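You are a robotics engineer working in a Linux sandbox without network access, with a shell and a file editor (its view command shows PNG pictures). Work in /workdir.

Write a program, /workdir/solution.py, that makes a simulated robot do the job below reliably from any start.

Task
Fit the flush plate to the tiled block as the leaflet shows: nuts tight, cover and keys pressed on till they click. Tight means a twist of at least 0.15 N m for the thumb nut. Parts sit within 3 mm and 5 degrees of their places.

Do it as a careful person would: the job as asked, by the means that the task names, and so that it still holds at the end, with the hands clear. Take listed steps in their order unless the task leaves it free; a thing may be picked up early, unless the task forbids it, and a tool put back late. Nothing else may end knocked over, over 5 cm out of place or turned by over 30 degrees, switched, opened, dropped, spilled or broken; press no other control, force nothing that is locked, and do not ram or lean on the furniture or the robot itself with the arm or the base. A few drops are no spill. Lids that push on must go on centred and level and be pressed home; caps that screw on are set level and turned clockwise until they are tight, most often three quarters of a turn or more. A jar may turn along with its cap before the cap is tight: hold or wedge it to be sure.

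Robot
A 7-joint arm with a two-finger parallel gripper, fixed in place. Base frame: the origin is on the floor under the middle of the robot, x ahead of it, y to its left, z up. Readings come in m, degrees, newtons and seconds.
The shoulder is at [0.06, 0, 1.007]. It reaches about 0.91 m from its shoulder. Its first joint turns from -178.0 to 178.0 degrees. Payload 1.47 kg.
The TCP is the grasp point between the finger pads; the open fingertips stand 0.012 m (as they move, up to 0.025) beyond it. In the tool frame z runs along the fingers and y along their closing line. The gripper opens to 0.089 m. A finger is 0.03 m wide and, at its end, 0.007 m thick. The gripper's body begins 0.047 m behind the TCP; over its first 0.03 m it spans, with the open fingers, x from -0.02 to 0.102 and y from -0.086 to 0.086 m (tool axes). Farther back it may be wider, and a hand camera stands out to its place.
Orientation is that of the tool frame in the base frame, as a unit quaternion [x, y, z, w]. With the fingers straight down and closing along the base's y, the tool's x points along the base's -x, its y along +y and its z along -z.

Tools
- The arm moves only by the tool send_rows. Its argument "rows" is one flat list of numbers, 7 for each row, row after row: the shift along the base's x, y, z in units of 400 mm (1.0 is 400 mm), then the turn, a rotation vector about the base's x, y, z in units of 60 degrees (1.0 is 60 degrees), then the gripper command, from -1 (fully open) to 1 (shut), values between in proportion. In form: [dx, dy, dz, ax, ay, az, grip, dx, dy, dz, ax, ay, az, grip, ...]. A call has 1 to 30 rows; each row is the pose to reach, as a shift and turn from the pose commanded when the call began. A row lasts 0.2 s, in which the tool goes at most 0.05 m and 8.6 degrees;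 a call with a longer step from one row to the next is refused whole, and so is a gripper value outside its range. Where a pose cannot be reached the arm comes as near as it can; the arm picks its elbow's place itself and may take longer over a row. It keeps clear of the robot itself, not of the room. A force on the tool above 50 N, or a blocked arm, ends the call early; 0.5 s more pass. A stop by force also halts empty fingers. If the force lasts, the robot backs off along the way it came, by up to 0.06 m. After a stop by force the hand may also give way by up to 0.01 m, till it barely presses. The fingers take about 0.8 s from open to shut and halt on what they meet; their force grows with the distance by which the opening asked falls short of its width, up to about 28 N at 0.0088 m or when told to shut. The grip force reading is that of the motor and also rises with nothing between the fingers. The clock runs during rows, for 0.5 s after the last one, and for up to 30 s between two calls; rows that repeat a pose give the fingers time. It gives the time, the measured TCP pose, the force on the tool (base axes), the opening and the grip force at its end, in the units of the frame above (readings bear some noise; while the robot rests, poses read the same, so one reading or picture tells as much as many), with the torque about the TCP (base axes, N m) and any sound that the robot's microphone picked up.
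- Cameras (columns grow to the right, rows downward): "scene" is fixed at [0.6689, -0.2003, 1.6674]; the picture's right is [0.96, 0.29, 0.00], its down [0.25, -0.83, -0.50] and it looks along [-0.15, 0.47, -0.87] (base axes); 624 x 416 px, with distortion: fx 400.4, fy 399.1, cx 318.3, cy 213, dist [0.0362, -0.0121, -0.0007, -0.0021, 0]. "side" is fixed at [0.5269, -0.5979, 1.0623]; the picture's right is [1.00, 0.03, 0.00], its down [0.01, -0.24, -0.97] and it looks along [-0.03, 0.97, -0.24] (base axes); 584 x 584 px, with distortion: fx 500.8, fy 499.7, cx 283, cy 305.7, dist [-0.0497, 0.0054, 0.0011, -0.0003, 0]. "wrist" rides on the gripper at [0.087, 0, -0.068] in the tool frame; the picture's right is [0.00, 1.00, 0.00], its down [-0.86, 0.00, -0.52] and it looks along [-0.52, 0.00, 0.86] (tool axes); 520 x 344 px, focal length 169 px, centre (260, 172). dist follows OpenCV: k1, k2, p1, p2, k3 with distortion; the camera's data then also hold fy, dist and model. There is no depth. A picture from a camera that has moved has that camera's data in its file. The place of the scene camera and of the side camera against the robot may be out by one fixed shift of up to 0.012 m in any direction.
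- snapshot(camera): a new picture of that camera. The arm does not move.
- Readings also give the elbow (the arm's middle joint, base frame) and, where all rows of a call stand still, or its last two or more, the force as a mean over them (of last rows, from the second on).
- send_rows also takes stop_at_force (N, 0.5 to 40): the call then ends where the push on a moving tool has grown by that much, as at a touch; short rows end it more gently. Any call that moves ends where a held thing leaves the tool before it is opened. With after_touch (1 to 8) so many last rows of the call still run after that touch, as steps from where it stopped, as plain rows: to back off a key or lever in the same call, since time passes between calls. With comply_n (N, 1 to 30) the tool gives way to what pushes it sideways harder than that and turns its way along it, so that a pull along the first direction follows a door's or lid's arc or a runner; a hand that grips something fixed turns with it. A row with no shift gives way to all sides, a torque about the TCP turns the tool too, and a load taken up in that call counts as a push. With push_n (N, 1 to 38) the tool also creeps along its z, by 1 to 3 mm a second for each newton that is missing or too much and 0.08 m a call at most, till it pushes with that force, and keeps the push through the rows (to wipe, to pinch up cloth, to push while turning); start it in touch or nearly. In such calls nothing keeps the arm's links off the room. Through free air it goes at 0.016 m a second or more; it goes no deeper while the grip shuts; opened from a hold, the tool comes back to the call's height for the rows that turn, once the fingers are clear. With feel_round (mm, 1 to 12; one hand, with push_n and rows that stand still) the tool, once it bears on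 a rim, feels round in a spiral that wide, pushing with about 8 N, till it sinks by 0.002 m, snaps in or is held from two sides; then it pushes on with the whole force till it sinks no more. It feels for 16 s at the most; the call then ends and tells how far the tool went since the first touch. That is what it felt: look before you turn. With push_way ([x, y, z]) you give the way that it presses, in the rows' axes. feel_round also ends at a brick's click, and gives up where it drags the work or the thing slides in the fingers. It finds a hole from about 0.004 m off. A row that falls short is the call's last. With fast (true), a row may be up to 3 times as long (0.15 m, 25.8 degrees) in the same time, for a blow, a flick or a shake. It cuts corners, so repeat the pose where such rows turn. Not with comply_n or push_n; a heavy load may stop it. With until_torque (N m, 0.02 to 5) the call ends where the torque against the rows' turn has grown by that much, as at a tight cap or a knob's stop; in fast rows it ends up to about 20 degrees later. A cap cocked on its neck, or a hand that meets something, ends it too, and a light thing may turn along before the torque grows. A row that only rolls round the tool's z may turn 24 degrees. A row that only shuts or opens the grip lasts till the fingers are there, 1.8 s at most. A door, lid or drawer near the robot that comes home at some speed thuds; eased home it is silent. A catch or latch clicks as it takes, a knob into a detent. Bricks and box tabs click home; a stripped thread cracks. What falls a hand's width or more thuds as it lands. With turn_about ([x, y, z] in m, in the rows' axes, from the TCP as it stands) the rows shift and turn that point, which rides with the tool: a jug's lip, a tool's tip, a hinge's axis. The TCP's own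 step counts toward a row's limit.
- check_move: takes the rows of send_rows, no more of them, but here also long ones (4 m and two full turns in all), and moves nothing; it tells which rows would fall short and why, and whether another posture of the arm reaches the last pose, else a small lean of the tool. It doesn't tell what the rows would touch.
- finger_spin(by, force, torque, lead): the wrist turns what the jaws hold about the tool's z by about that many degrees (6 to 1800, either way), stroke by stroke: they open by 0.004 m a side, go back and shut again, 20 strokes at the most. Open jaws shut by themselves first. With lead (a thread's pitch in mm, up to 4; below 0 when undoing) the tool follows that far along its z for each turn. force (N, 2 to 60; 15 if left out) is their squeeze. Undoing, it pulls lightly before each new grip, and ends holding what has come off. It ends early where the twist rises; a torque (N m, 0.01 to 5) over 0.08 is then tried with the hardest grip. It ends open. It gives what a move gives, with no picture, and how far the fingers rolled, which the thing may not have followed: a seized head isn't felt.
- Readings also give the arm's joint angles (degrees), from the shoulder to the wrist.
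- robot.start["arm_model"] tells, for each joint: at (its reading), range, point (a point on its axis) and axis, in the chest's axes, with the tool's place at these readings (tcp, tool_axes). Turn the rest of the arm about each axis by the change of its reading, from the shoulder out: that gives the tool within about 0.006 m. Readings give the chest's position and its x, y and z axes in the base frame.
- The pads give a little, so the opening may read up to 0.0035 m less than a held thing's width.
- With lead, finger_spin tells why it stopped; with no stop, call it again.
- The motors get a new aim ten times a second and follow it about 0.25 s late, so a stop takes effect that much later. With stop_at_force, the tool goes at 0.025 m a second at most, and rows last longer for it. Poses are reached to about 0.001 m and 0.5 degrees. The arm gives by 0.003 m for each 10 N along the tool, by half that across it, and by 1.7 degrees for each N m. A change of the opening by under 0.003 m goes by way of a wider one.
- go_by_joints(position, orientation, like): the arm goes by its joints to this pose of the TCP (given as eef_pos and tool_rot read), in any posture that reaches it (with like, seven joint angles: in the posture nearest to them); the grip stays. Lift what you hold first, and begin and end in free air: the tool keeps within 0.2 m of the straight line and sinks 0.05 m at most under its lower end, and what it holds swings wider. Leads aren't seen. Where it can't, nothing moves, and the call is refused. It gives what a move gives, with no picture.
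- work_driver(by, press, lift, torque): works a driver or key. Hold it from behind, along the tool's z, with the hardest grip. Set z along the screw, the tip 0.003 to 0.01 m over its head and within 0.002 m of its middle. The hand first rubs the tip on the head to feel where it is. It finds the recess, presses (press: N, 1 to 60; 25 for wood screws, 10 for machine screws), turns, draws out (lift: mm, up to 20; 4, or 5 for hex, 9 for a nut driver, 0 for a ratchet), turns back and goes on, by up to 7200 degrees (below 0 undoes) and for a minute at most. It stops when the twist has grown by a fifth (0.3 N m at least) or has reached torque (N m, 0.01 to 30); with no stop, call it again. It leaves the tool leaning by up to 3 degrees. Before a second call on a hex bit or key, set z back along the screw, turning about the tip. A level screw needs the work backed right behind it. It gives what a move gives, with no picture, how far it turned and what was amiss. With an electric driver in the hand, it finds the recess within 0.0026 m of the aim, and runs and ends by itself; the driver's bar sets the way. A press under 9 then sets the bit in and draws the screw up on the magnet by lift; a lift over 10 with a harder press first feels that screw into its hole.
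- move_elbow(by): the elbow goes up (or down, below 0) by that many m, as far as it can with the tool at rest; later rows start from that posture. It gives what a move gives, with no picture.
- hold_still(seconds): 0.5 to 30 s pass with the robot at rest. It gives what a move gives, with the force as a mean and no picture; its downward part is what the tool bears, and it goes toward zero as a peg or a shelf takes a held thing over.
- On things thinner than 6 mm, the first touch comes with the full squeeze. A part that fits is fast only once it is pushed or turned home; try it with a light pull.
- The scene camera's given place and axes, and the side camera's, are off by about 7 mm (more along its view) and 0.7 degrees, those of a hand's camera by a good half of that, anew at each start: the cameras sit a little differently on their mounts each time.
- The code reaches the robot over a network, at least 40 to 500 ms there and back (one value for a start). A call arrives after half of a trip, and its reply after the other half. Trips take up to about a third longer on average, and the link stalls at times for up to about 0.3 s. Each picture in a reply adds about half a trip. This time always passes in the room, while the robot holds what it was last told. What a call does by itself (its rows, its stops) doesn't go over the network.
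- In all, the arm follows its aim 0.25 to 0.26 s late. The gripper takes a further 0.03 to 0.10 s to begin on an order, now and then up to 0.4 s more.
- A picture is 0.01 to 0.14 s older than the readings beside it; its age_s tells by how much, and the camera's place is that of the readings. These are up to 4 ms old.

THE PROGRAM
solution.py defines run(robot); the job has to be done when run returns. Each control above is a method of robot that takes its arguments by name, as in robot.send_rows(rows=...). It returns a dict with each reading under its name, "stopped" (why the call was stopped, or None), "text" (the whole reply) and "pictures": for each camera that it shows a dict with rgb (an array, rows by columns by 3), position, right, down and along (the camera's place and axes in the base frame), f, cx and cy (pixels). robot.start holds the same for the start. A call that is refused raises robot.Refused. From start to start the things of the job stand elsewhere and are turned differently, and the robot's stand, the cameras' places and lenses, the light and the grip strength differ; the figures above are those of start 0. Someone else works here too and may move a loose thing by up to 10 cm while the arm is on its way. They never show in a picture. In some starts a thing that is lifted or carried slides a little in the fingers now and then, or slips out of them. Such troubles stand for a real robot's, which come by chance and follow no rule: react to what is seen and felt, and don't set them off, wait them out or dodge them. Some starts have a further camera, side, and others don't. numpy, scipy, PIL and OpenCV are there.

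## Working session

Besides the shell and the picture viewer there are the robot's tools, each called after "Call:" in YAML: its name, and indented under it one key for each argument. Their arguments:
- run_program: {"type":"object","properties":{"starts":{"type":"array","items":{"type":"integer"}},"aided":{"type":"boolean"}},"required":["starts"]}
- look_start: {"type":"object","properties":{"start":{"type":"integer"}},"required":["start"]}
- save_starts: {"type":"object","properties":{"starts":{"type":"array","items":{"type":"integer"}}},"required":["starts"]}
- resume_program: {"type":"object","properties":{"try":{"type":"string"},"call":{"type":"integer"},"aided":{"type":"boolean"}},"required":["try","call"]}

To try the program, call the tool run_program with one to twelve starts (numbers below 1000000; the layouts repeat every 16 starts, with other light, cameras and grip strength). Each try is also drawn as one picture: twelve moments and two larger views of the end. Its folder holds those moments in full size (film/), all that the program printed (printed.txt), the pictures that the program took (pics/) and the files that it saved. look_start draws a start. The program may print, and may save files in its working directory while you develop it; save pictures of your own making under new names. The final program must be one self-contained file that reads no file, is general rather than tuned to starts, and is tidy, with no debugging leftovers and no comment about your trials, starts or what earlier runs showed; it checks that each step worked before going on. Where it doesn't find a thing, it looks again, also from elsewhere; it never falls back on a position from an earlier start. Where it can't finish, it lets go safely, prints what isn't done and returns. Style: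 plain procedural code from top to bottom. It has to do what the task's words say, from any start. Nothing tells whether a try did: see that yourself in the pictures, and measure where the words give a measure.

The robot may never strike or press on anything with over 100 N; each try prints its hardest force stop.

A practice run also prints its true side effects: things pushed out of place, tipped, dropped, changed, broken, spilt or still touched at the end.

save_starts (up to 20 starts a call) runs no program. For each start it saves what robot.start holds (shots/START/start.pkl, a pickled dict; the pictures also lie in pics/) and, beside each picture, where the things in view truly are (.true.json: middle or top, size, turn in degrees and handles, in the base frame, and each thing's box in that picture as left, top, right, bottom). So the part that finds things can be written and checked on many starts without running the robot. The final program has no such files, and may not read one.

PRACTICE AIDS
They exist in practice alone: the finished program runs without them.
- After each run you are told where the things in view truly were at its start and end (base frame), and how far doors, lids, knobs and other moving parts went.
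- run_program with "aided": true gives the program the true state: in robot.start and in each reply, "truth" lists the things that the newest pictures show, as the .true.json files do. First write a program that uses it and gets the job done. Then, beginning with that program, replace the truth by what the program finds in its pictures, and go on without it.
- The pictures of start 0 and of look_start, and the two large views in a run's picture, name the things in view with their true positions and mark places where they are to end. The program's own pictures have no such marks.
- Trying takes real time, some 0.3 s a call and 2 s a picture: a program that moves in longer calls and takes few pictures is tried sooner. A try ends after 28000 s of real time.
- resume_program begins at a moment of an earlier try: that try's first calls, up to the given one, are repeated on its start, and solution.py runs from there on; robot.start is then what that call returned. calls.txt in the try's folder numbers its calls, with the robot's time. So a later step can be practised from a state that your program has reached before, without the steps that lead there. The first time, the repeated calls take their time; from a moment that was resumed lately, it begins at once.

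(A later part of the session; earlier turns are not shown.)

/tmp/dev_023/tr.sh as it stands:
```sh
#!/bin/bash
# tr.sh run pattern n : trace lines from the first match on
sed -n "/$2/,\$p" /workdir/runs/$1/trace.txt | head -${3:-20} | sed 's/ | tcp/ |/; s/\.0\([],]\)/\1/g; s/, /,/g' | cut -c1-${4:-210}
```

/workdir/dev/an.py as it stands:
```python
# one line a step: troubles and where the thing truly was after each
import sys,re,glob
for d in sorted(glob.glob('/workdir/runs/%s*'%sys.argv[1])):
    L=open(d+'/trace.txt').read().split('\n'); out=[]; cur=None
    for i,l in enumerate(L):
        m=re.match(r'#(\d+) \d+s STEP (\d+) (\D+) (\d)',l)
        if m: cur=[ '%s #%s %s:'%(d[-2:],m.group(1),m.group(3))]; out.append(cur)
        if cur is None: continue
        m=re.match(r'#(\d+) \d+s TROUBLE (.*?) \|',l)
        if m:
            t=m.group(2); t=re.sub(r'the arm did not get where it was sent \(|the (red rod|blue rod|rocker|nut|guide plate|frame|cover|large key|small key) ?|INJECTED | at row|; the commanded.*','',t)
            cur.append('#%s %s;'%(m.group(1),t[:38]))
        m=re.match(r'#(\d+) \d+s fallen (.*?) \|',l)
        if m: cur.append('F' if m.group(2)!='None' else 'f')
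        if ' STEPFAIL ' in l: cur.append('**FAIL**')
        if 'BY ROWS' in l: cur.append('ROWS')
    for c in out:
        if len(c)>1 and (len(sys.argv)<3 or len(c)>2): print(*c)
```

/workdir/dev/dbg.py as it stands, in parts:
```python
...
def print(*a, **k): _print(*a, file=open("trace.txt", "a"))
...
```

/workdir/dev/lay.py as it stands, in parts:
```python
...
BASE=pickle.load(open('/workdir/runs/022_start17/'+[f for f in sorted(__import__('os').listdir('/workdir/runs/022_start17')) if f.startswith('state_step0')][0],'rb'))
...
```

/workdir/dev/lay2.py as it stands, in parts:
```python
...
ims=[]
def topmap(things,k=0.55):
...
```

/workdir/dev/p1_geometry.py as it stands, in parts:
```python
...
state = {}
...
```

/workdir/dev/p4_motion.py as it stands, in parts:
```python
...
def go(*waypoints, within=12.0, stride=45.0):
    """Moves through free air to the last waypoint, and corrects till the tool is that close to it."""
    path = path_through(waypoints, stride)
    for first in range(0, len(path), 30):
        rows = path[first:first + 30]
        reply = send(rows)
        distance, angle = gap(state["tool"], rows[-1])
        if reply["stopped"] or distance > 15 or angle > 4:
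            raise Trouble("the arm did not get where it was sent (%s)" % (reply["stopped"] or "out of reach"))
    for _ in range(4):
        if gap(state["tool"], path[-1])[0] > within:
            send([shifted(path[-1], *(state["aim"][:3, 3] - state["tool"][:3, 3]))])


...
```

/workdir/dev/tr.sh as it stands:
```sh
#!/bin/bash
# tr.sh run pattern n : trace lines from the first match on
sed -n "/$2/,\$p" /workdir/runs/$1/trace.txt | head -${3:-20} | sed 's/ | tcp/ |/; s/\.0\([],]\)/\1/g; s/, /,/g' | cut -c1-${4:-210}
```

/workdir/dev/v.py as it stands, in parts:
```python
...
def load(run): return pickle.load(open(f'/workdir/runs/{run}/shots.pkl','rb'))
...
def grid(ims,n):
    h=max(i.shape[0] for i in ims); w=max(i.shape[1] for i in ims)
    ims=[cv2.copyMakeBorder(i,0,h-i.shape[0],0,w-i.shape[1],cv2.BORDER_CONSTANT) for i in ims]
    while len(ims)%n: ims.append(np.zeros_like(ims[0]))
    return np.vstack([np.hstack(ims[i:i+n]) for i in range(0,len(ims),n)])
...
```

```bash
cd /workdir/dev; cat lay2.py stress.py; python3 - <<'E'
import pickle,numpy as np
s=pickle.load(open('/workdir/runs/025_start48/state_step0_20.pkl','rb'))
for k,v in s['arm'].items():
    if k in('tcp','tool_axes'): print(k,v)
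L=pickle.load(open('layouts.pkl','rb')); print(type(L), len(L)); 
k=list(L)[0] if isinstance(L,dict) else 0
print(k, str(L[k])[:600])
E
```

```text
from lay import *
L={}
ims=[]
def topmap(things,k=0.55):
    im=np.full((int(430*k),int(1100*k),3),255,np.uint8); B=state['block']
    P=lambda p:(np.c_[(p[:,0]+520)*k,(170-p[:,1])*k]).round().astype(np.int32)
    for T,kind in [(B,'block')]+[(t['pose'],t['kind']) for t in things if t['pose'] is not None]:
        for b in BOXES[kind]:
            c=apply(inv(B)@T,box_points(b,999)); h=cv2.convexHull(P(c))
            cv2.polylines(im,[h],True,{'red rod':(0,0,255),'blue rod':(255,0,0),'board':(0,160,0),'nut':(200,0,200)}.get(kind,(0,0,0)),1)
    s=P(apply(inv(B),SHOULDER)[None])[0]
    for r in (280,660): cv2.circle(im,tuple(s.tolist()),int(r*k),(180,180,180),1)
    return im
if __name__=='__main__':
    for k in range(16):
        try: th=layout(k)
        except IndexError: print(k,'no block'); continue
        im=topmap(th); cv2.putText(im,str(k),(5,20),0,.7,(0,0,0),2); ims.append(im); L[k]=(state['block'],th)
        print(k,len(th),end='; ')
    pickle.dump(L,open('layouts.pkl','wb'))
    cv2.imwrite('/tmp/a.png',grid(ims,3))
from lay import *
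import copy
L=pickle.load(open('layouts.pkl','rb')); rng=np.random.default_rng(int(sys.argv[1])); state.update(BASE)
kinds=sys.argv[3].split(',')
from lay2 import topmap
bad=[];N=0
for it in range(int(sys.argv[2])):
    B,things=copy.deepcopy(L[rng.integers(16)]); state.update(block=B,things=things,table=740.,held=None)
    kind=kinds[it%len(kinds)]; i=[k for k,_ in STEPS].index(kind)
    for k,x in STEPS[:i]:
        t=[t for t in things if t['kind']==k and not t['settled']][0]; t.update(settled=True,pose=B@pose(x,SEATS[k][1],SEATS[k][2],roll=-90*k.endswith('rod')))
    th=[t for t in things if t['kind']==kind and not t['settled']][0]; boxes=obstacles(th)
    pts=np.vstack(ROD) if kind.endswith('rod') else np.vstack(NUT) if kind=='nut' else np.vstack([box_points(b,4) for b in BOXES[kind]])
    if kind.endswith('rod'): pts=np.vstack([pts,cylinder(1,*[(y,3) for y in range(10,31,3)])])
    while True:
        p=apply(B,(rng.uniform(*((-330,-30) if kind=='rocker' else (60,520))),rng.uniform(-215,130),0))
        if not 260<np.linalg.norm(p[:2]-SHOULDER[:2])<770: continue
        f=floor_at(p,kind)
        if f>750: continue
        T=pose(*p[:2],f+HEIGHTS[kind]+1.3,rng.uniform(0,360))
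        c=clearance(apply(T,pts),boxes); T[2,3]-=1.3
        if 0<c<5: break
    th['pose']=T; x=STEPS[i][1]; seat=B@pose(x,SEATS[kind][1],SEATS[kind][2],roll=-90*kind.endswith('rod'))
    try: p=choose_plan(th,goals_for(kind,seat)); print('.' if p['final'] else 's',end='',flush=True)
    except Trouble:
        print('F',end='',flush=True); im=topmap(things); q=rel(T)[0]; cv2.circle(im,(int((q[0]+520)*.55),int((170-q[1])*.55)),22,(0,140,255),2); bad.append(im)
print()
if bad: cv2.imwrite('/tmp/bad%s.png'%sys.argv[1],grid(bad,3))
tcp [0.1211, 0.4726, 0.029]
tool_axes [[-1.0, -0.0001, -0.0001], [-0.0001, 1.0, 0.0], [0.0001, 0.0, -1.0]]
<class 'dict'> 16
0 (array([[ 7.07106781e-01,  7.07106781e-01,  0.00000000e+00,
         4.91000000e+02],
       [-7.07106781e-01,  7.07106781e-01, -0.00000000e+00,
         4.14000000e+02],
       [-0.00000000e+00,  0.00000000e+00,  1.00000000e+00,
         7.86000000e+02],
       [ 0.00000000e+00,  0.00000000e+00,  0.00000000e+00,
         1.00000000e+00]]), [{'kind': 'rocker', 'pose': array([[-7.98635510e-01,  6.01815023e-01,  0.00000000e+00,
         3.12000000e+02],
       [-6.01815023e-01, -7.98635510e-01, -0.00000000e+00,
         5.17000000e+02],
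       [-0.00000000e+00,  0.00000000e+00,  1.00000000e+00,
```

```bash
cd /workdir/dev; cat > lay3.py <<'E'
from lay2 import *
L=pickle.load(open('layouts.pkl','rb')); state.update(BASE); ims=[]
for k,(B,th) in L.items():
    state.update(block=B); im=topmap(th,0.6); cv2.putText(im,str(k),(5,20),0,.7,(0,0,0),2); ims.append(im)
cv2.imwrite('/tmp/a.png',grid(ims,3))
E
python3 lay3.py; for r in ../runs/02[345]_*; do grep -H -i "left the tool\|slipped\|SLID" $r/trace.txt | grep -v INJECT | grep "TROUBLE\|SLID" | sed 's/.*runs.//; s/.trace.txt//; s/the arm did not get where it was sent//' | cut -c1-150; done | head -60
```

```text
023_start17:#56 89s SLID 0.28 | tcp [25.7, -6.3, 36.1] F [0.5, 0.0, -0.6] w 16.1  
023_start19:#79 133s SLID 3.39 | tcp [1.1, -0.7, 39.2] F [0.0, -0.9, -0.4] w 10.0  
023_start20:#83 148s TROUBLE  (stopped in row 7: the held thing left the tool; the commanded pose is now the measured one) | tcp [-208.6, -68.6, 60.0]
023_start20:#128 226s SLID 6.88 | tcp [-0.2, 48.3, 50.1] F [-1.1, 0.5, -0.5] w 12.2  
023_start20:#239 740s SLID 0.26 | tcp [-21.8, -23.9, 48.2] F [0.6, 0.6, 0.1] w 13.6  
024_start33:#261 442s SLID 0.18 | tcp [27.3, -1.0, 61.6] F [0.6, -0.1, -0.7] w 64.0  
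024_start34:#248 381s SLID 0.17 | tcp [27.4, -0.6, 61.6] F [0.0, -0.3, -0.4] w 63.9  
024_start35:#87 143s TROUBLE  (stopped in row 7: the held thing left the tool; the commanded pose is now the measured one) | tcp [-240.9, -67.1, 59.2]
024_start35:#112 173s SLID 0.44 | tcp [-0.9, -0.5, 36.7] F [-0.3, 0.4, -0.7] w 10.2  
024_start35:#316 516s SLID 0.43 | tcp [-28.8, 0.5, 66.0] F [-0.1, -0.9, -0.7] w 50.9  
024_start37:#73 124s SLID 1.7 | tcp [26.5, -1.3, 26.1] F [-0.3, -0.1, 0.4] w 16.1  
024_start37:#255 378s SLID 0.64 | tcp [28.7, -0.5, 67.5] F [0.3, 0.3, 0.3] w 36.9  
024_start41:#237 376s SLID 0.18 | tcp [27.4, -1.4, 62.4] F [0.4, -0.4, -1.0] w 63.8  
024_start42:#217 289s SLID 0.08 | tcp [-27.4, 0.0, 64.4] F [0.9, -0.7, -0.9] w 50.9  
024_start42:#260 347s SLID 0.83 | tcp [27.3, 0.6, 63.0] F [0.0, 0.0, -0.6] w 63.7  
024_start44:#261 385s SLID 0.53 | tcp [29.0, 0.4, 62.6] F [0.1, 0.7, -1.3] w 64.0  
024_start45:#77 152s TROUBLE  (stopped in row 12: the held thing left the tool; the commanded pose is now the measured one) | tcp [2.5, 1.8, 38.9] F [
024_start46:#109 163s SLID 4.97 | tcp [0.0, -49.3, 48.0] F [0.9, 0.1, -0.7] w 12.3  
024_start46:#152 229s TROUBLE  (stopped in row 6: the held thing left the tool; the commanded pose is now the measured one) | tcp [-66.4, 4.6, 77.7] F
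024_start46:#325 457s SLID 0.21 | tcp [-29.5, 0.3, 62.0] F [-0.4, 0.3, 0.4] w 64.0  
024_start46:#352 487s SLID 0.39 | tcp [27.0, 0.4, 62.8] F [0.1, 1.0, 0.1] w 64.1  
024_start47:#67 111s SLID 0.98 | tcp [25.8, -2.7, 26.9] F [0.0, -0.4, 0.0] w 16.0  
024_start47:#110 161s TROUBLE  (stopped in row 3: the held thing left the tool; the commanded pose is now the measured one) | tcp [-315.9, -25.5, 38.0
025_start49:#174 319s SLID 1.18 | tcp [1.4, 49.7, 53.1] F [-0.2, -0.1, -1.6] w 12.0  
025_start49:#413 1041s SLID 0.07 | tcp [4.0, 4.1, 65.8] F [0.3, 0.3, -2.7] w 11.9  
025_start51:#363 825s SLID 0.49 | tcp [-28.9, 0.7, 64.2] F [-0.2, 0.2, -0.3] w 51.4  
025_start51:#367 830s SLID 0.4 | tcp [-28.5, 0.7, 63.6] F [-0.9, -0.2, 0.5] w 51.4  
025_start54:#49 77s SLID 0.88 | tcp [-27.3, -1.7, 25.6] F [-0.1, -0.6, -0.9] w 16.0  
025_start54:#86 119s SLID 0.19 | tcp [25.9, -2.8, 26.7] F [0.2, 0.7, -0.3] w 16.2  
025_start59:#225 381s SLID 0.07 | tcp [83.3, -1.6, 46.7] F [-0.2, 0.1, -0.1] w 23.4  
025_start60:#444 924s TROUBLE  (stopped in row 3: the held thing left the tool; the commanded pose is now the measured one) | tcp [-28.6, -0.2, 68.4] 
025_start61:#150 284s TROUBLE  (stopped in row 20: the held thing left the tool; the commanded pose is now the measured one) | tcp [-219.4, -106.4, 10
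025_start61:#152 286s TROUBLE  (stopped in row 1: the held thing left the tool; the commanded pose is now the measured one) | tcp [-219.6, -106.4, 10.
025_start61:#178 329s SLID 0.81 | tcp [82.0, -2.2, 46.1] F [-0.4, 0.0, -0.9] w 23.5  
025_start62:#131 189s SLID 0.12 | tcp [0.2, 0.2, 39.4] F [-0.7, -0.3, -0.8] w 10.1  
```

View /tmp/a.png

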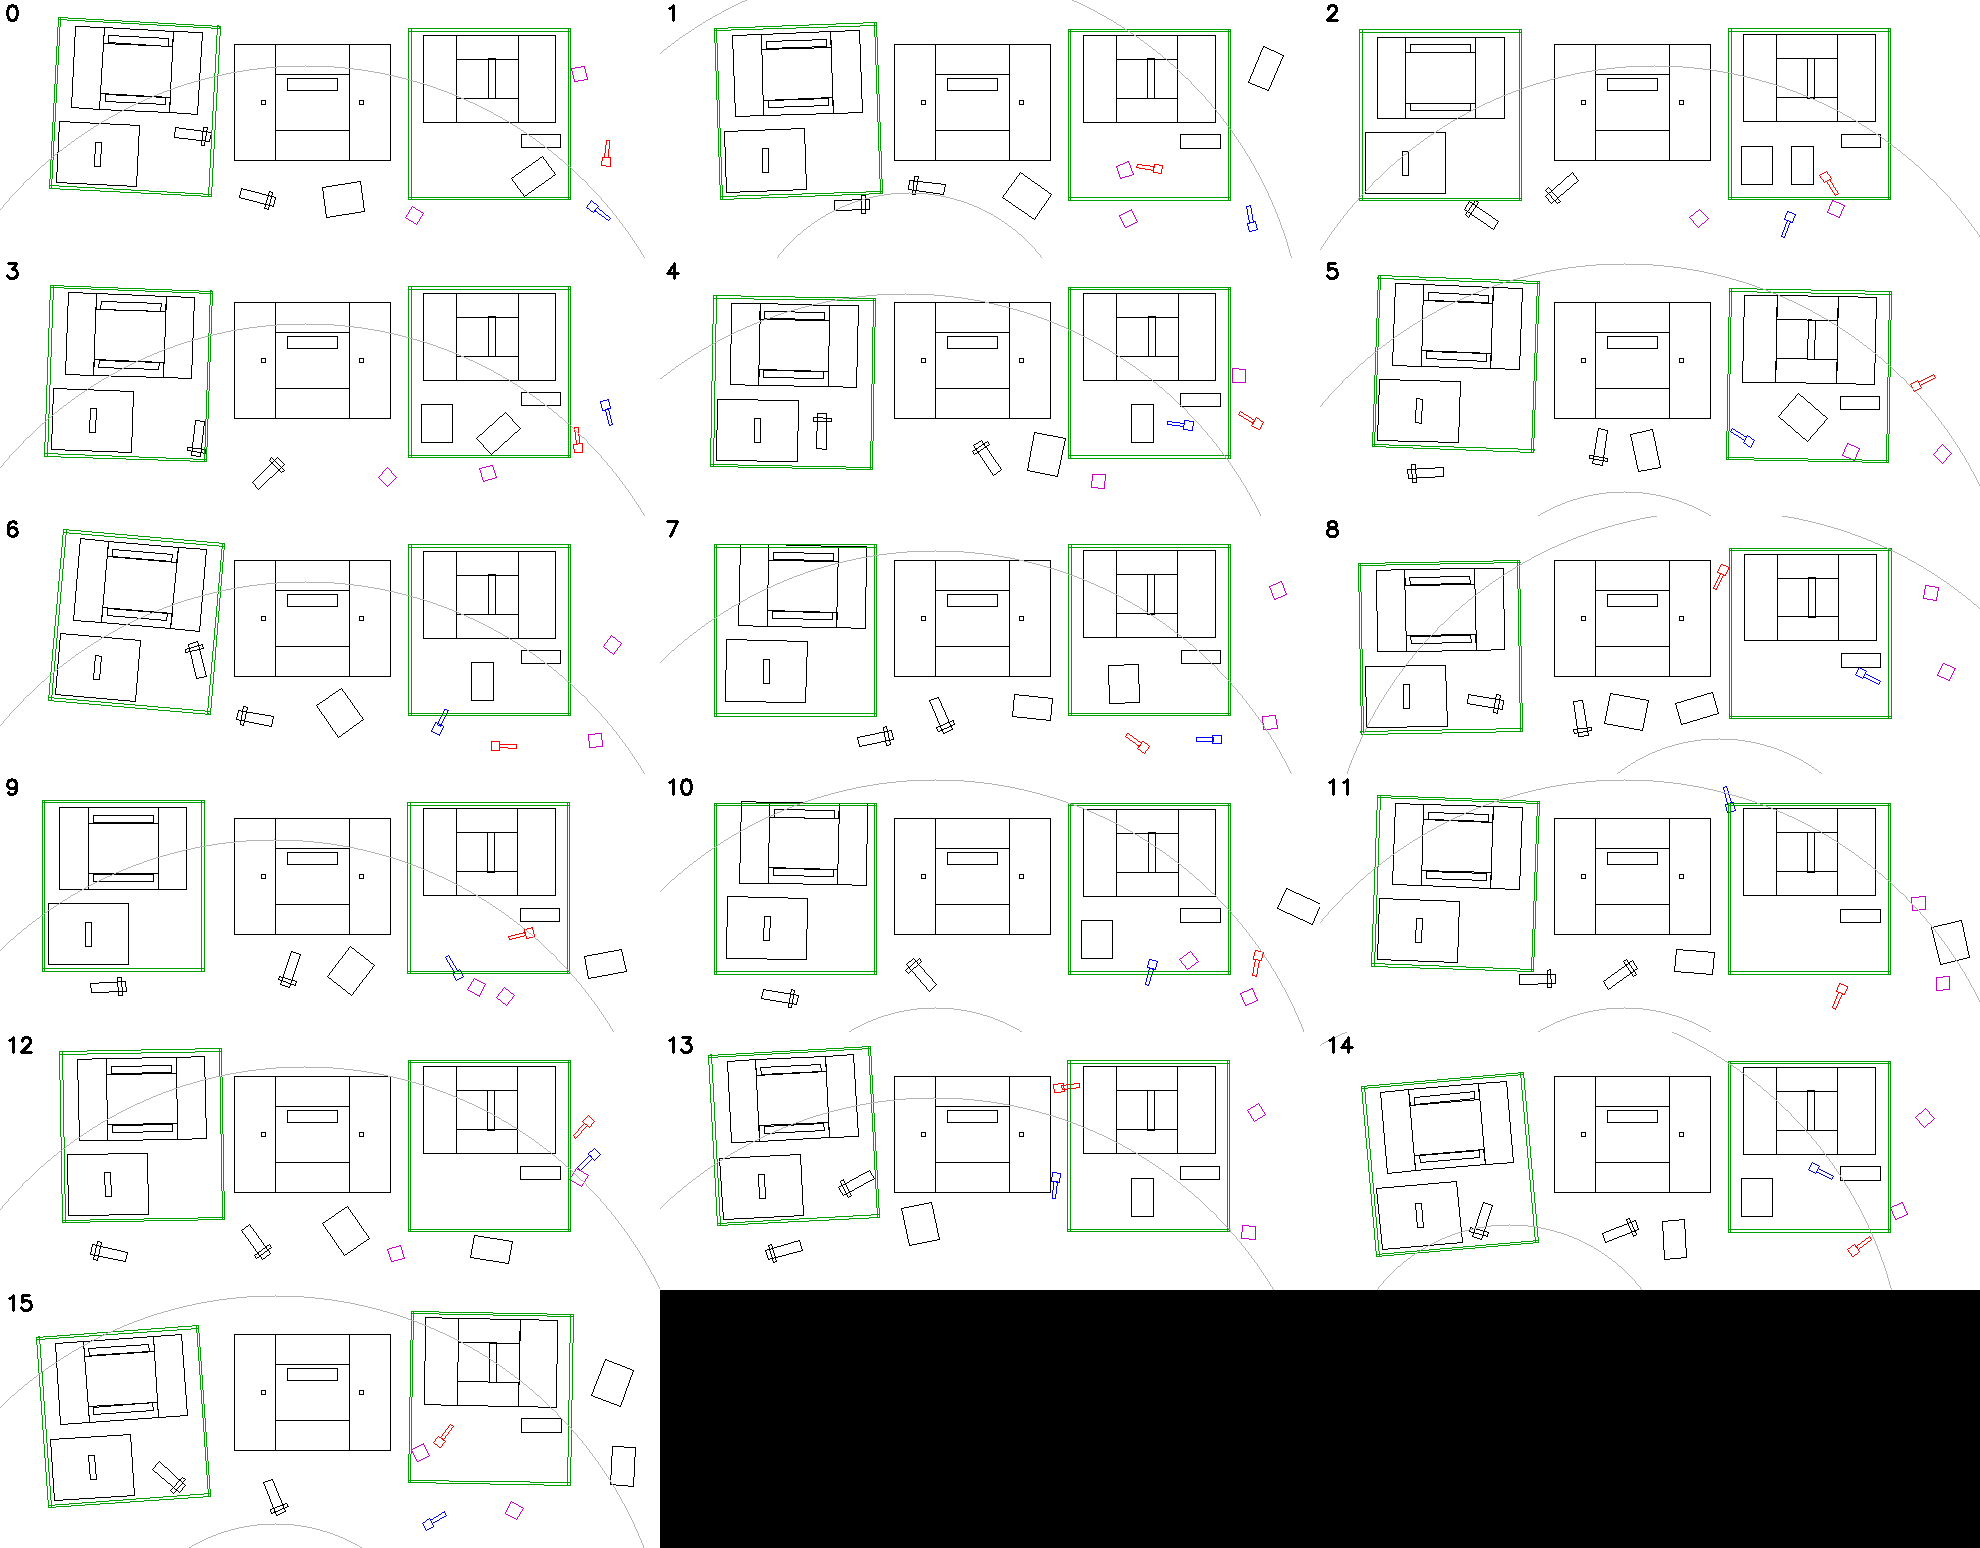

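```bash
cd /workdir/dev; for s in 49 51 54 55 59 60 61 62; do echo "== $s"; sed -n '/STEP 6/,/STEP 8/p' ../runs/025_start$s/trace.txt | grep -A2 "TROUBLE\|fallen \|STEP" | grep -v "^--\|locate\|refit\|fallen?\|plan \|block again" | sed 's/the arm did not get where it was sent//; s/ F \[.*//; s/, /,/g; s/truth push rod//' | cut -c1-110 | uniq | head -24; done
```

```text
== 49
#223 556s STEP 6 red rod 1 | tcp [90.0,-29.4,68.7]
#238 580s TROUBLE  (INJECTED drop at row 8 of 11) | tcp [-51.5,0.6,86.5]
    [295.2,-108.4,-32.5] yaw 82.1 tilt 91 z [-41.0,-25.0]
    [464.4,-192.0,-38.5] yaw 11.1 tilt 91 z [-47.0,-31.0]
#246 591s fallen None | tcp [-83.5,37.8,133.7]
    [141.0,-5.7,-24.5] yaw 76.1 tilt 180 z [-46.0,-4.0]
    [464.4,-192.0,-38.5] yaw 11.1 tilt 91 z [-47.0,-31.0]
#250 613s fallen [171.5,-17.5,-10.5] [68.8,0.0,5.6] | tcp [311.6,-61.9,133.8]
    [141.0,-5.7,-24.5] yaw 76.1 tilt 180 z [-46.0,-4.0]
    [464.4,-192.0,-38.5] yaw 11.1 tilt 91 z [-47.0,-31.0]
#258 633s fallen [151.5,-10.9,-35.4] [57.9,-18.0,-34.8] | tcp [178.8,-24.4,136.3]
    [141.0,-5.7,-24.5] yaw 76.1 tilt 180 z [-46.0,-4.0]
    [464.5,-192.0,-38.5] yaw 11.1 tilt 91 z [-47.0,-31.0]
#264 655s fallen None | tcp [48.0,5.1,134.5]
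    [141.0,-5.7,-24.5] yaw 76.1 tilt 180 z [-46.0,-4.0]
    [464.5,-191.9,-38.5] yaw 11.1 tilt 91 z [-47.0,-31.0]
#292 739s fallen None | tcp [-27.2,38.4,135.1]
    [141.0,-5.7,-24.5] yaw 76.1 tilt 180 z [-46.0,-4.0]
    [464.5,-191.9,-38.5] yaw 11.1 tilt 91 z [-47.0,-31.0]
#292 739s TROUBLE the red rod was not found | tcp [-27.2,38.4,135.1]
    [141.0,-5.7,-24.5] yaw 76.1 tilt 180 z [-46.0,-4.0]
    [464.5,-191.9,-38.5] yaw 11.1 tilt 91 z [-47.0,-31.0]
#325 828s fallen None | tcp [-30.9,37.9,136.2]
    [141.0,-5.7,-24.5] yaw 76.1 tilt 180 z [-46.0,-4.0]
== 51
#207 508s STEP 6 red rod 1 | tcp [96.9,-25.0,69.7]
#221 540s TROUBLE  (INJECTED drop at row 5 of 24) | tcp [244.0,-139.6,64.6]
    [441.5,-130.9,-38.8] yaw 5.2 tilt 91 z [-47.0,-31.0]
    [491.5,-86.2,-38.8] yaw -165.8 tilt 91 z [-47.0,-31.0]
#248 587s STEP 7 blue rod 0 | tcp [-6.9,-21.0,60.9]
#287 673s STEP 8 cover 1 | tcp [44.5,-23.2,60.0]
== 54
#206 454s STEP 6 red rod 1 | tcp [97.8,-24.9,68.3]
#220 474s TROUBLE  (INJECTED drop at row 12 of 24) | tcp [92.6,-87.8,73.0]
    [318.6,-212.0,-38.7] yaw -90.9 tilt 91 z [-47.0,-31.0]
    [213.9,-171.1,-35.7] yaw -25.9 tilt 100 z [-47.0,-24.0]
#228 482s fallen None | tcp [63.0,-51.1,133.8]
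    [126.8,-106.9,-24.7] yaw -143.9 tilt 180 z [-46.0,-4.0]
    [213.9,-171.1,-35.7] yaw -25.9 tilt 100 z [-47.0,-24.0]
#232 500s fallen None | tcp [295.6,-168.5,132.5]
    [126.8,-106.9,-24.7] yaw -143.9 tilt 180 z [-46.0,-4.0]
    [213.9,-171.1,-35.7] yaw -25.9 tilt 100 z [-47.0,-24.0]
#236 512s fallen [121.9,-104.2,-54.6] [58.0,-27.5,-15.2] | tcp [179.6,-107.8,133.7]
    [126.8,-106.9,-24.7] yaw -143.9 tilt 180 z [-46.0,-4.0]
    [213.9,-171.1,-35.7] yaw -25.9 tilt 100 z [-47.0,-24.0]
#254 553s fallen None | tcp [-35.4,31.8,132.1]
    [126.8,-106.9,-24.7] yaw -143.9 tilt 180 z [-46.0,-4.0]
    [213.9,-171.1,-35.7] yaw -25.9 tilt 100 z [-47.0,-24.0]
#254 553s TROUBLE the red rod was not found | tcp [-35.4,31.8,132.1]
    [126.8,-106.9,-24.7] yaw -143.9 tilt 180 z [-46.0,-4.0]
    [213.9,-171.1,-35.7] yaw -25.9 tilt 100 z [-47.0,-24.0]
#273 598s fallen None | tcp [-36.9,31.8,134.5]
    [126.8,-106.9,-24.7] yaw -143.9 tilt 180 z [-46.0,-4.0]
    [213.9,-171.1,-35.7] yaw -25.9 tilt 100 z [-47.0,-24.0]
#273 598s TROUBLE the red rod was not found | tcp [-36.9,31.8,134.5]
    [126.8,-106.9,-24.7] yaw -143.9 tilt 180 z [-46.0,-4.0]
== 55
#198 457s STEP 6 red rod 1 | tcp [93.8,-26.7,69.1]
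#212 475s TROUBLE  (INJECTED drop at row 1 of 11) | tcp [213.8,-169.3,66.6]
    [274.7,-205.9,-38.9] yaw 54.2 tilt 91 z [-47.0,-31.0]
    [394.2,-200.6,-38.9] yaw 90.2 tilt 91 z [-47.0,-31.0]
#240 516s STEP 7 blue rod 1 | tcp [-7.6,-23.7,60.6]
#255 543s TROUBLE  (INJECTED drop at row 16 of 23) | tcp [117.5,-42.7,78.7]
    [-27.2,-0.4,-6.9] yaw 10.2 tilt 0 z [-28.0,14.0]
    [394.2,-200.7,-38.9] yaw 90.2 tilt 91 z [-47.0,-31.0]
#310 622s STEP 8 cover 1 | tcp [42.3,-25.8,61.0]
== 59
#236 550s STEP 6 red rod 1 | tcp [95.1,-25.2,68.8]
#251 575s TROUBLE  (INJECTED drop at row 6 of 12) | tcp [68.3,-53.7,76.4]
    [343.8,-200.7,-39.2] yaw 157.0 tilt 91 z [-47.0,-31.0]
    [159.3,128.1,-30.2] yaw 16.0 tilt 91 z [-38.0,-22.0]
#279 619s STEP 7 blue rod 1 | tcp [-8.4,-23.3,60.1]
#293 654s TROUBLE  (INJECTED drop at row 16 of 28) | tcp [-110.3,-22.9,56.4]
    [-25.3,-1.3,-7.2] yaw 150.0 tilt 0 z [-28.0,14.0]
    [159.3,128.1,-30.2] yaw 16.0 tilt 91 z [-38.0,-22.0]
#339 730s STEP 8 cover 1 | tcp [42.8,-25.1,61.8]
== 60
#225 481s STEP 6 red rod 1 | tcp [96.9,-25.4,68.7]
#240 513s TROUBLE  (INJECTED drop at row 19 of 24) | tcp [-266.6,-118.8,59.1]
    [451.3,12.6,-38.8] yaw 137.2 tilt 91 z [-47.0,-31.0]
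    [460.0,-41.1,-38.8] yaw 134.2 tilt 87 z [-49.0,-30.0]
#248 523s fallen [-137.9,-96.4,-36.3] [95.9,-6.8,30.8] | tcp [-278.0,-90.7,134.1]
    [-151.5,-97.7,-27.8] yaw -154.8 tilt 114 z [-43.0,-12.0]
    [460.0,-41.1,-38.8] yaw 134.2 tilt 87 z [-49.0,-30.0]
#277 581s TROUBLE the red rod is not where it was | tcp [-236.8,-100.6,18.7]
    [-217.9,-106.4,-32.8] yaw 66.2 tilt 91 z [-41.0,-25.0]
    [460.0,-41.1,-38.8] yaw 134.2 tilt 87 z [-49.0,-30.0]
#286 594s TROUBLE the red rod is not where it was | tcp [-237.3,-99.4,18.3]
    [-217.9,-106.4,-32.8] yaw 66.2 tilt 91 z [-41.0,-25.0]
    [460.0,-41.1,-38.8] yaw 134.2 tilt 87 z [-49.0,-30.0]
#297 609s TROUBLE the red rod is not where it was | tcp [-236.2,-100.2,17.3]
    [-217.9,-106.4,-32.8] yaw 66.2 tilt 91 z [-41.0,-25.0]
    [460.0,-41.1,-38.8] yaw 134.2 tilt 87 z [-49.0,-30.0]
#297 609s STEPFAIL 6 thrice: the red rod is not where it was | tcp [-236.2,-100.2,17.3]
#297 609s STEP 7 blue rod 1 | tcp [-236.2,-100.2,17.3]
#310 636s TROUBLE  (INJECTED drop at row 4 of 24) | tcp [292.2,-20.8,58.3]
    [-217.9,-106.4,-32.9] yaw 66.2 tilt 91 z [-41.0,-25.0]
    [460.0,-41.1,-38.9] yaw 134.2 tilt 87 z [-49.0,-30.0]
#318 644s fallen [395.6,-41.6,-37.5] [-72.9,0.0,0.2] | tcp [273.7,-17.0,133.6]
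    [-217.9,-106.4,-32.9] yaw 66.2 tilt 91 z [-41.0,-25.0]
    [393.5,-41.4,-18.9] yaw -169.8 tilt 180 z [-40.0,2.0]
== 61
#188 492s STEP 6 red rod 1 | tcp [94.7,-25.4,67.4]
#200 516s TROUBLE the fingers did not close on the red rod | tcp [160.6,78.6,-10.3]
    [157.2,79.2,-33.8] yaw -82.9 tilt 104 z [-49.0,-20.0]
    [138.2,-85.6,-38.8] yaw 175.1 tilt 91 z [-47.0,-31.0]
#213 545s TROUBLE the fingers did not close on the red rod | tcp [160.8,78.8,-11.5]
    [157.9,78.5,-33.8] yaw -83.9 tilt 104 z [-49.0,-20.0]
    [138.2,-85.6,-38.8] yaw 175.1 tilt 91 z [-47.0,-31.0]
#224 568s TROUBLE the red rod is not where it was | tcp [158.4,79.2,17.7]
    [157.9,78.5,-34.8] yaw -83.9 tilt 104 z [-49.0,-20.0]
    [138.2,-85.6,-38.8] yaw 175.1 tilt 91 z [-47.0,-31.0]
#236 596s TROUBLE the fingers did not close on the red rod | tcp [159.5,78.7,-10.2]
    [157.9,78.5,-34.8] yaw -83.9 tilt 104 z [-49.0,-20.0]
    [138.2,-85.6,-38.8] yaw 175.1 tilt 91 z [-47.0,-31.0]
#236 596s STEPFAIL 6 thrice: the fingers did not close on the red rod | tcp [159.5,78.7,-10.2]
#236 596s STEP 7 blue rod 1 | tcp [159.5,78.7,-10.2]
#250 629s TROUBLE  (INJECTED drop at row 21 of 24) | tcp [-229.7,-94.3,13.1]
    [157.2,77.7,-34.8] yaw -83.9 tilt 104 z [-49.0,-20.0]
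    [138.2,-85.6,-38.8] yaw 175.1 tilt 91 z [-47.0,-31.0]
#258 641s fallen None | tcp [-264.4,-82.2,133.8]
    [157.2,77.7,-34.8] yaw -83.9 tilt 104 z [-49.0,-20.0]
    [-228.0,-97.3,-18.8] yaw 77.1 tilt 180 z [-40.0,2.0]
#262 657s fallen None | tcp [116.0,-56.4,132.1]
    [157.2,77.7,-34.8] yaw -83.9 tilt 104 z [-49.0,-20.0]
    [-228.0,-97.3,-18.8] yaw 77.1 tilt 180 z [-40.0,2.0]
== 62
#197 439s STEP 6 red rod 1 | tcp [85.7,-29.0,68.1]
#212 471s TROUBLE  (INJECTED drop at row 3 of 23) | tcp [244.3,-145.9,56.6]
    [380.1,-185.4,-39.2] yaw -53.0 tilt 91 z [-47.0,-31.0]
    [315.1,-63.4,-33.2] yaw -119.0 tilt 91 z [-41.0,-25.0]
#220 479s fallen None | tcp [251.0,-98.8,133.4]
    [-132.0,-220.1,-779.2] yaw 89.0 tilt 91 z [-787.0,-771.0]
    [315.1,-63.4,-33.2] yaw -119.0 tilt 91 z [-41.0,-25.0]
#224 494s fallen None | tcp [384.0,-148.1,133.2]
    [-131.9,-220.1,-779.2] yaw 89.0 tilt 91 z [-787.0,-771.0]
    [315.1,-63.4,-33.2] yaw -119.0 tilt 91 z [-41.0,-25.0]
#228 506s fallen None | tcp [317.0,-123.6,132.9]
    [-131.9,-220.1,-779.2] yaw 89.0 tilt 91 z [-787.0,-771.0]
    [315.1,-63.4,-33.2] yaw -119.0 tilt 91 z [-41.0,-25.0]
#258 584s fallen None | tcp [-19.1,44.0,133.7]
    [-132.0,-220.1,-779.2] yaw 89.0 tilt 91 z [-787.0,-771.0]
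    [315.1,-63.3,-33.2] yaw -119.0 tilt 91 z [-41.0,-25.0]
#258 584s TROUBLE the red rod was not found | tcp [-19.1,44.0,133.7]
    [-132.0,-220.1,-779.2] yaw 89.0 tilt 91 z [-787.0,-771.0]
    [315.1,-63.3,-33.2] yaw -119.0 tilt 91 z [-41.0,-25.0]
#289 667s fallen None | tcp [-19.7,43.3,133.9]
    [-132.0,-220.1,-779.2] yaw 89.0 tilt 91 z [-787.0,-771.0]
    [315.1,-63.3,-33.2] yaw -119.0 tilt 91 z [-41.0,-25.0]
#289 667s TROUBLE the red rod was not found | tcp [-19.7,43.3,133.9]
    [-132.0,-220.1,-779.2] yaw 89.0 tilt 91 z [-787.0,-771.0]
```

```bash
cd /workdir/dev; ./tr.sh 025_start60 "^#248.*fallen " 32 200 | grep -v "truth push rod .4[56]"; python3 an.py 025 x | grep -v "rod" | grep FAIL | cut -c1-400
```

```text
#248 523s fallen [-137.9,-96.4,-36.3] [95.9,-6.8,30.8] | [-278,-90.7,134.1] F [-0.1,-0.5,0.1] w 89.1  
   truth push rod [-151.5,-97.7,-27.8] yaw -154.8 tilt 114 z [-43,-12]
#250 534s locate red rod [-139.6,-95.6,-35.3] [94.4,-5.9,30.9] 2 0.74 | [-126.6,-133.4,76.3] F [0.7,0.5,-0.6] w 89.1  
#252 536s refit red rod [-138.7,-95.8,-33.5] [94.2,-5.7,25.6] 0.81 0.87 | [-150.5,-88.2,61.2] F [-1.1,0.1,-0.3] w 89.1  
   truth push rod [-151.5,-97.7,-27.8] yaw -154.8 tilt 114 z [-43,-12]
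#256 547s refit red rod [-138.6,-96,-33.8] [94.9,-6,24.2] 0.8 0.89 | [-158.8,-103.2,26.8] F [-0.5,-0.4,-0.1] w 17.4  
   truth push rod [-151.5,-97.7,-27.8] yaw -154.8 tilt 114 z [-43,-12]
#256 547s plan False 27.47 6 [-90,0,-0] [0,33,19.2] [-231.7,-102.7,-33.2] [-108.5,0,0] | [-158.8,-103.2,26.8] F [-0.5,-0.4,-0.1] w 17.4  
#260 555s down [-160.5,-101.1,-3] [7.5,24.1,-173.5] | [-161.1,-101,-3.8] F [-0.2,0.2,0.5] w 17.4  
#264 565s set down [-230.8,-102.2,-33.2] [-108.5,-0.1,-0.1] | [-199.6,-112.6,-14.9] F [-0.4,0.2,0.8] w 5.7 stopped in row 7: the force on the tool  
#269 571s block again [0.1,0.3,0] [-0.1,0,0] 0.97 | [-1.8,-37.6,151.4] F [-0.7,0.3,1] w 88.4  
#271 573s locate red rod [-231.2,-101.9,-33.3] [-108.3,-0,-0] 2 0.92 | [-214.8,-137.9,75.6] F [0.6,0.1,0.5] w 88.4  
#273 576s refit red rod [-231.1,-102,-32.5] [-108.5,-0,1.1] 0.82 0.74 | [-220.5,-96.4,57] F [-0.1,-0.3,0.6] w 88.4  
   truth push rod [-217.9,-106.4,-32.8] yaw 66.2 tilt 91 z [-41,-25]
#277 581s refit red rod [-231.1,-102.1,-32.9] [-108.7,-0,0.1] 0.86 0.89 | [-236.8,-100.6,18.7] F [-0.2,0.3,0.7] w 25.5  
   truth push rod [-217.9,-106.4,-32.8] yaw 66.2 tilt 91 z [-41,-25]
#277 581s TROUBLE the red rod is not where it was | [-236.8,-100.6,18.7] F [-0.2,0.3,0.7] w 25.5  
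   truth push rod [-217.9,-106.4,-32.8] yaw 66.2 tilt 91 z [-41,-25]
#282 588s locate red rod [-231.2,-102.1,-32.6] [-108.9,-0,-0] 2 0.95 | [-213.8,-135.9,76.4] F [-0.5,-0.2,0.1] w 89.1  
#284 590s refit red rod [-231.2,-102,-32.7] [-109.2,0,-0.8] 0.82 0.73 | [-219.3,-96.3,58.1] F [0.6,-0.5,-0.5] w 89.1  
   truth push rod [-217.9,-106.4,-32.8] yaw 66.2 tilt 91 z [-41,-25]
#286 594s refit red rod [-231.2,-102,-32.9] [-109.2,0,-0.7] 0.82 0.77 | [-237.3,-99.4,18.3] F [-0.1,0.1,-0.2] w 25.8  
   truth push rod [-217.9,-106.4,-32.8] yaw 66.2 tilt 91 z [-41,-25]
#286 594s TROUBLE the red rod is not where it was | [-237.3,-99.4,18.3] F [-0.1,0.1,-0.2] w 25.8  
   truth push rod [-217.9,-106.4,-32.8] yaw 66.2 tilt 91 z [-41,-25]
#293 602s locate red rod [-231.5,-101.9,-32.7] [-108.8,-0,-0] 2 0.93 | [-213.6,-136.4,76.9] F [0.3,-1.1,0.6] w 88.8  
#295 605s refit red rod [-231.1,-102.1,-33] [-108.7,-0,0.2] 0.86 0.78 | [-219.6,-96.9,57.6] F [0.3,-0.1,-0.4] w 88.8  
   truth push rod [-217.9,-106.4,-32.8] yaw 66.2 tilt 91 z [-41,-25]
#297 609s refit red rod [-231.1,-102.1,-33.1] [-109,-0,-0.5] 0.88 0.92 | [-236.2,-100.2,17.3] F [0.4,0.3,-0.3] w 26.3  
54 #398 small key: #411 drop 4 of 10); #446 there is no way to grip ; #451 there is no way to grip ; #456 there is no way to grip ; **FAIL**
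56 #22 rocker: #35 drop 22 of 27); #43 there is no way to grip ; #50 there is no way to grip ; #55 there is no way to grip ; **FAIL**
56 #55 rocker: #56 there is no way to grip ; #61 there is no way to grip ; #68 there is no way to grip ; **FAIL**
56 #304 large key: #349 does not click on; #354 there is no way to grip ; #361 there is no way to grip ; #366 there is no way to grip ; **FAIL**
61 #345 large key: #360 drop 6 of 7); #364 there is no way to grip ; #371 there is no way to grip ; #376 there is no way to grip ; **FAIL**
61 #376 small key: #411 does not go into its place; #453 does not go into its place; #495 does not go into its place; **FAIL**
```

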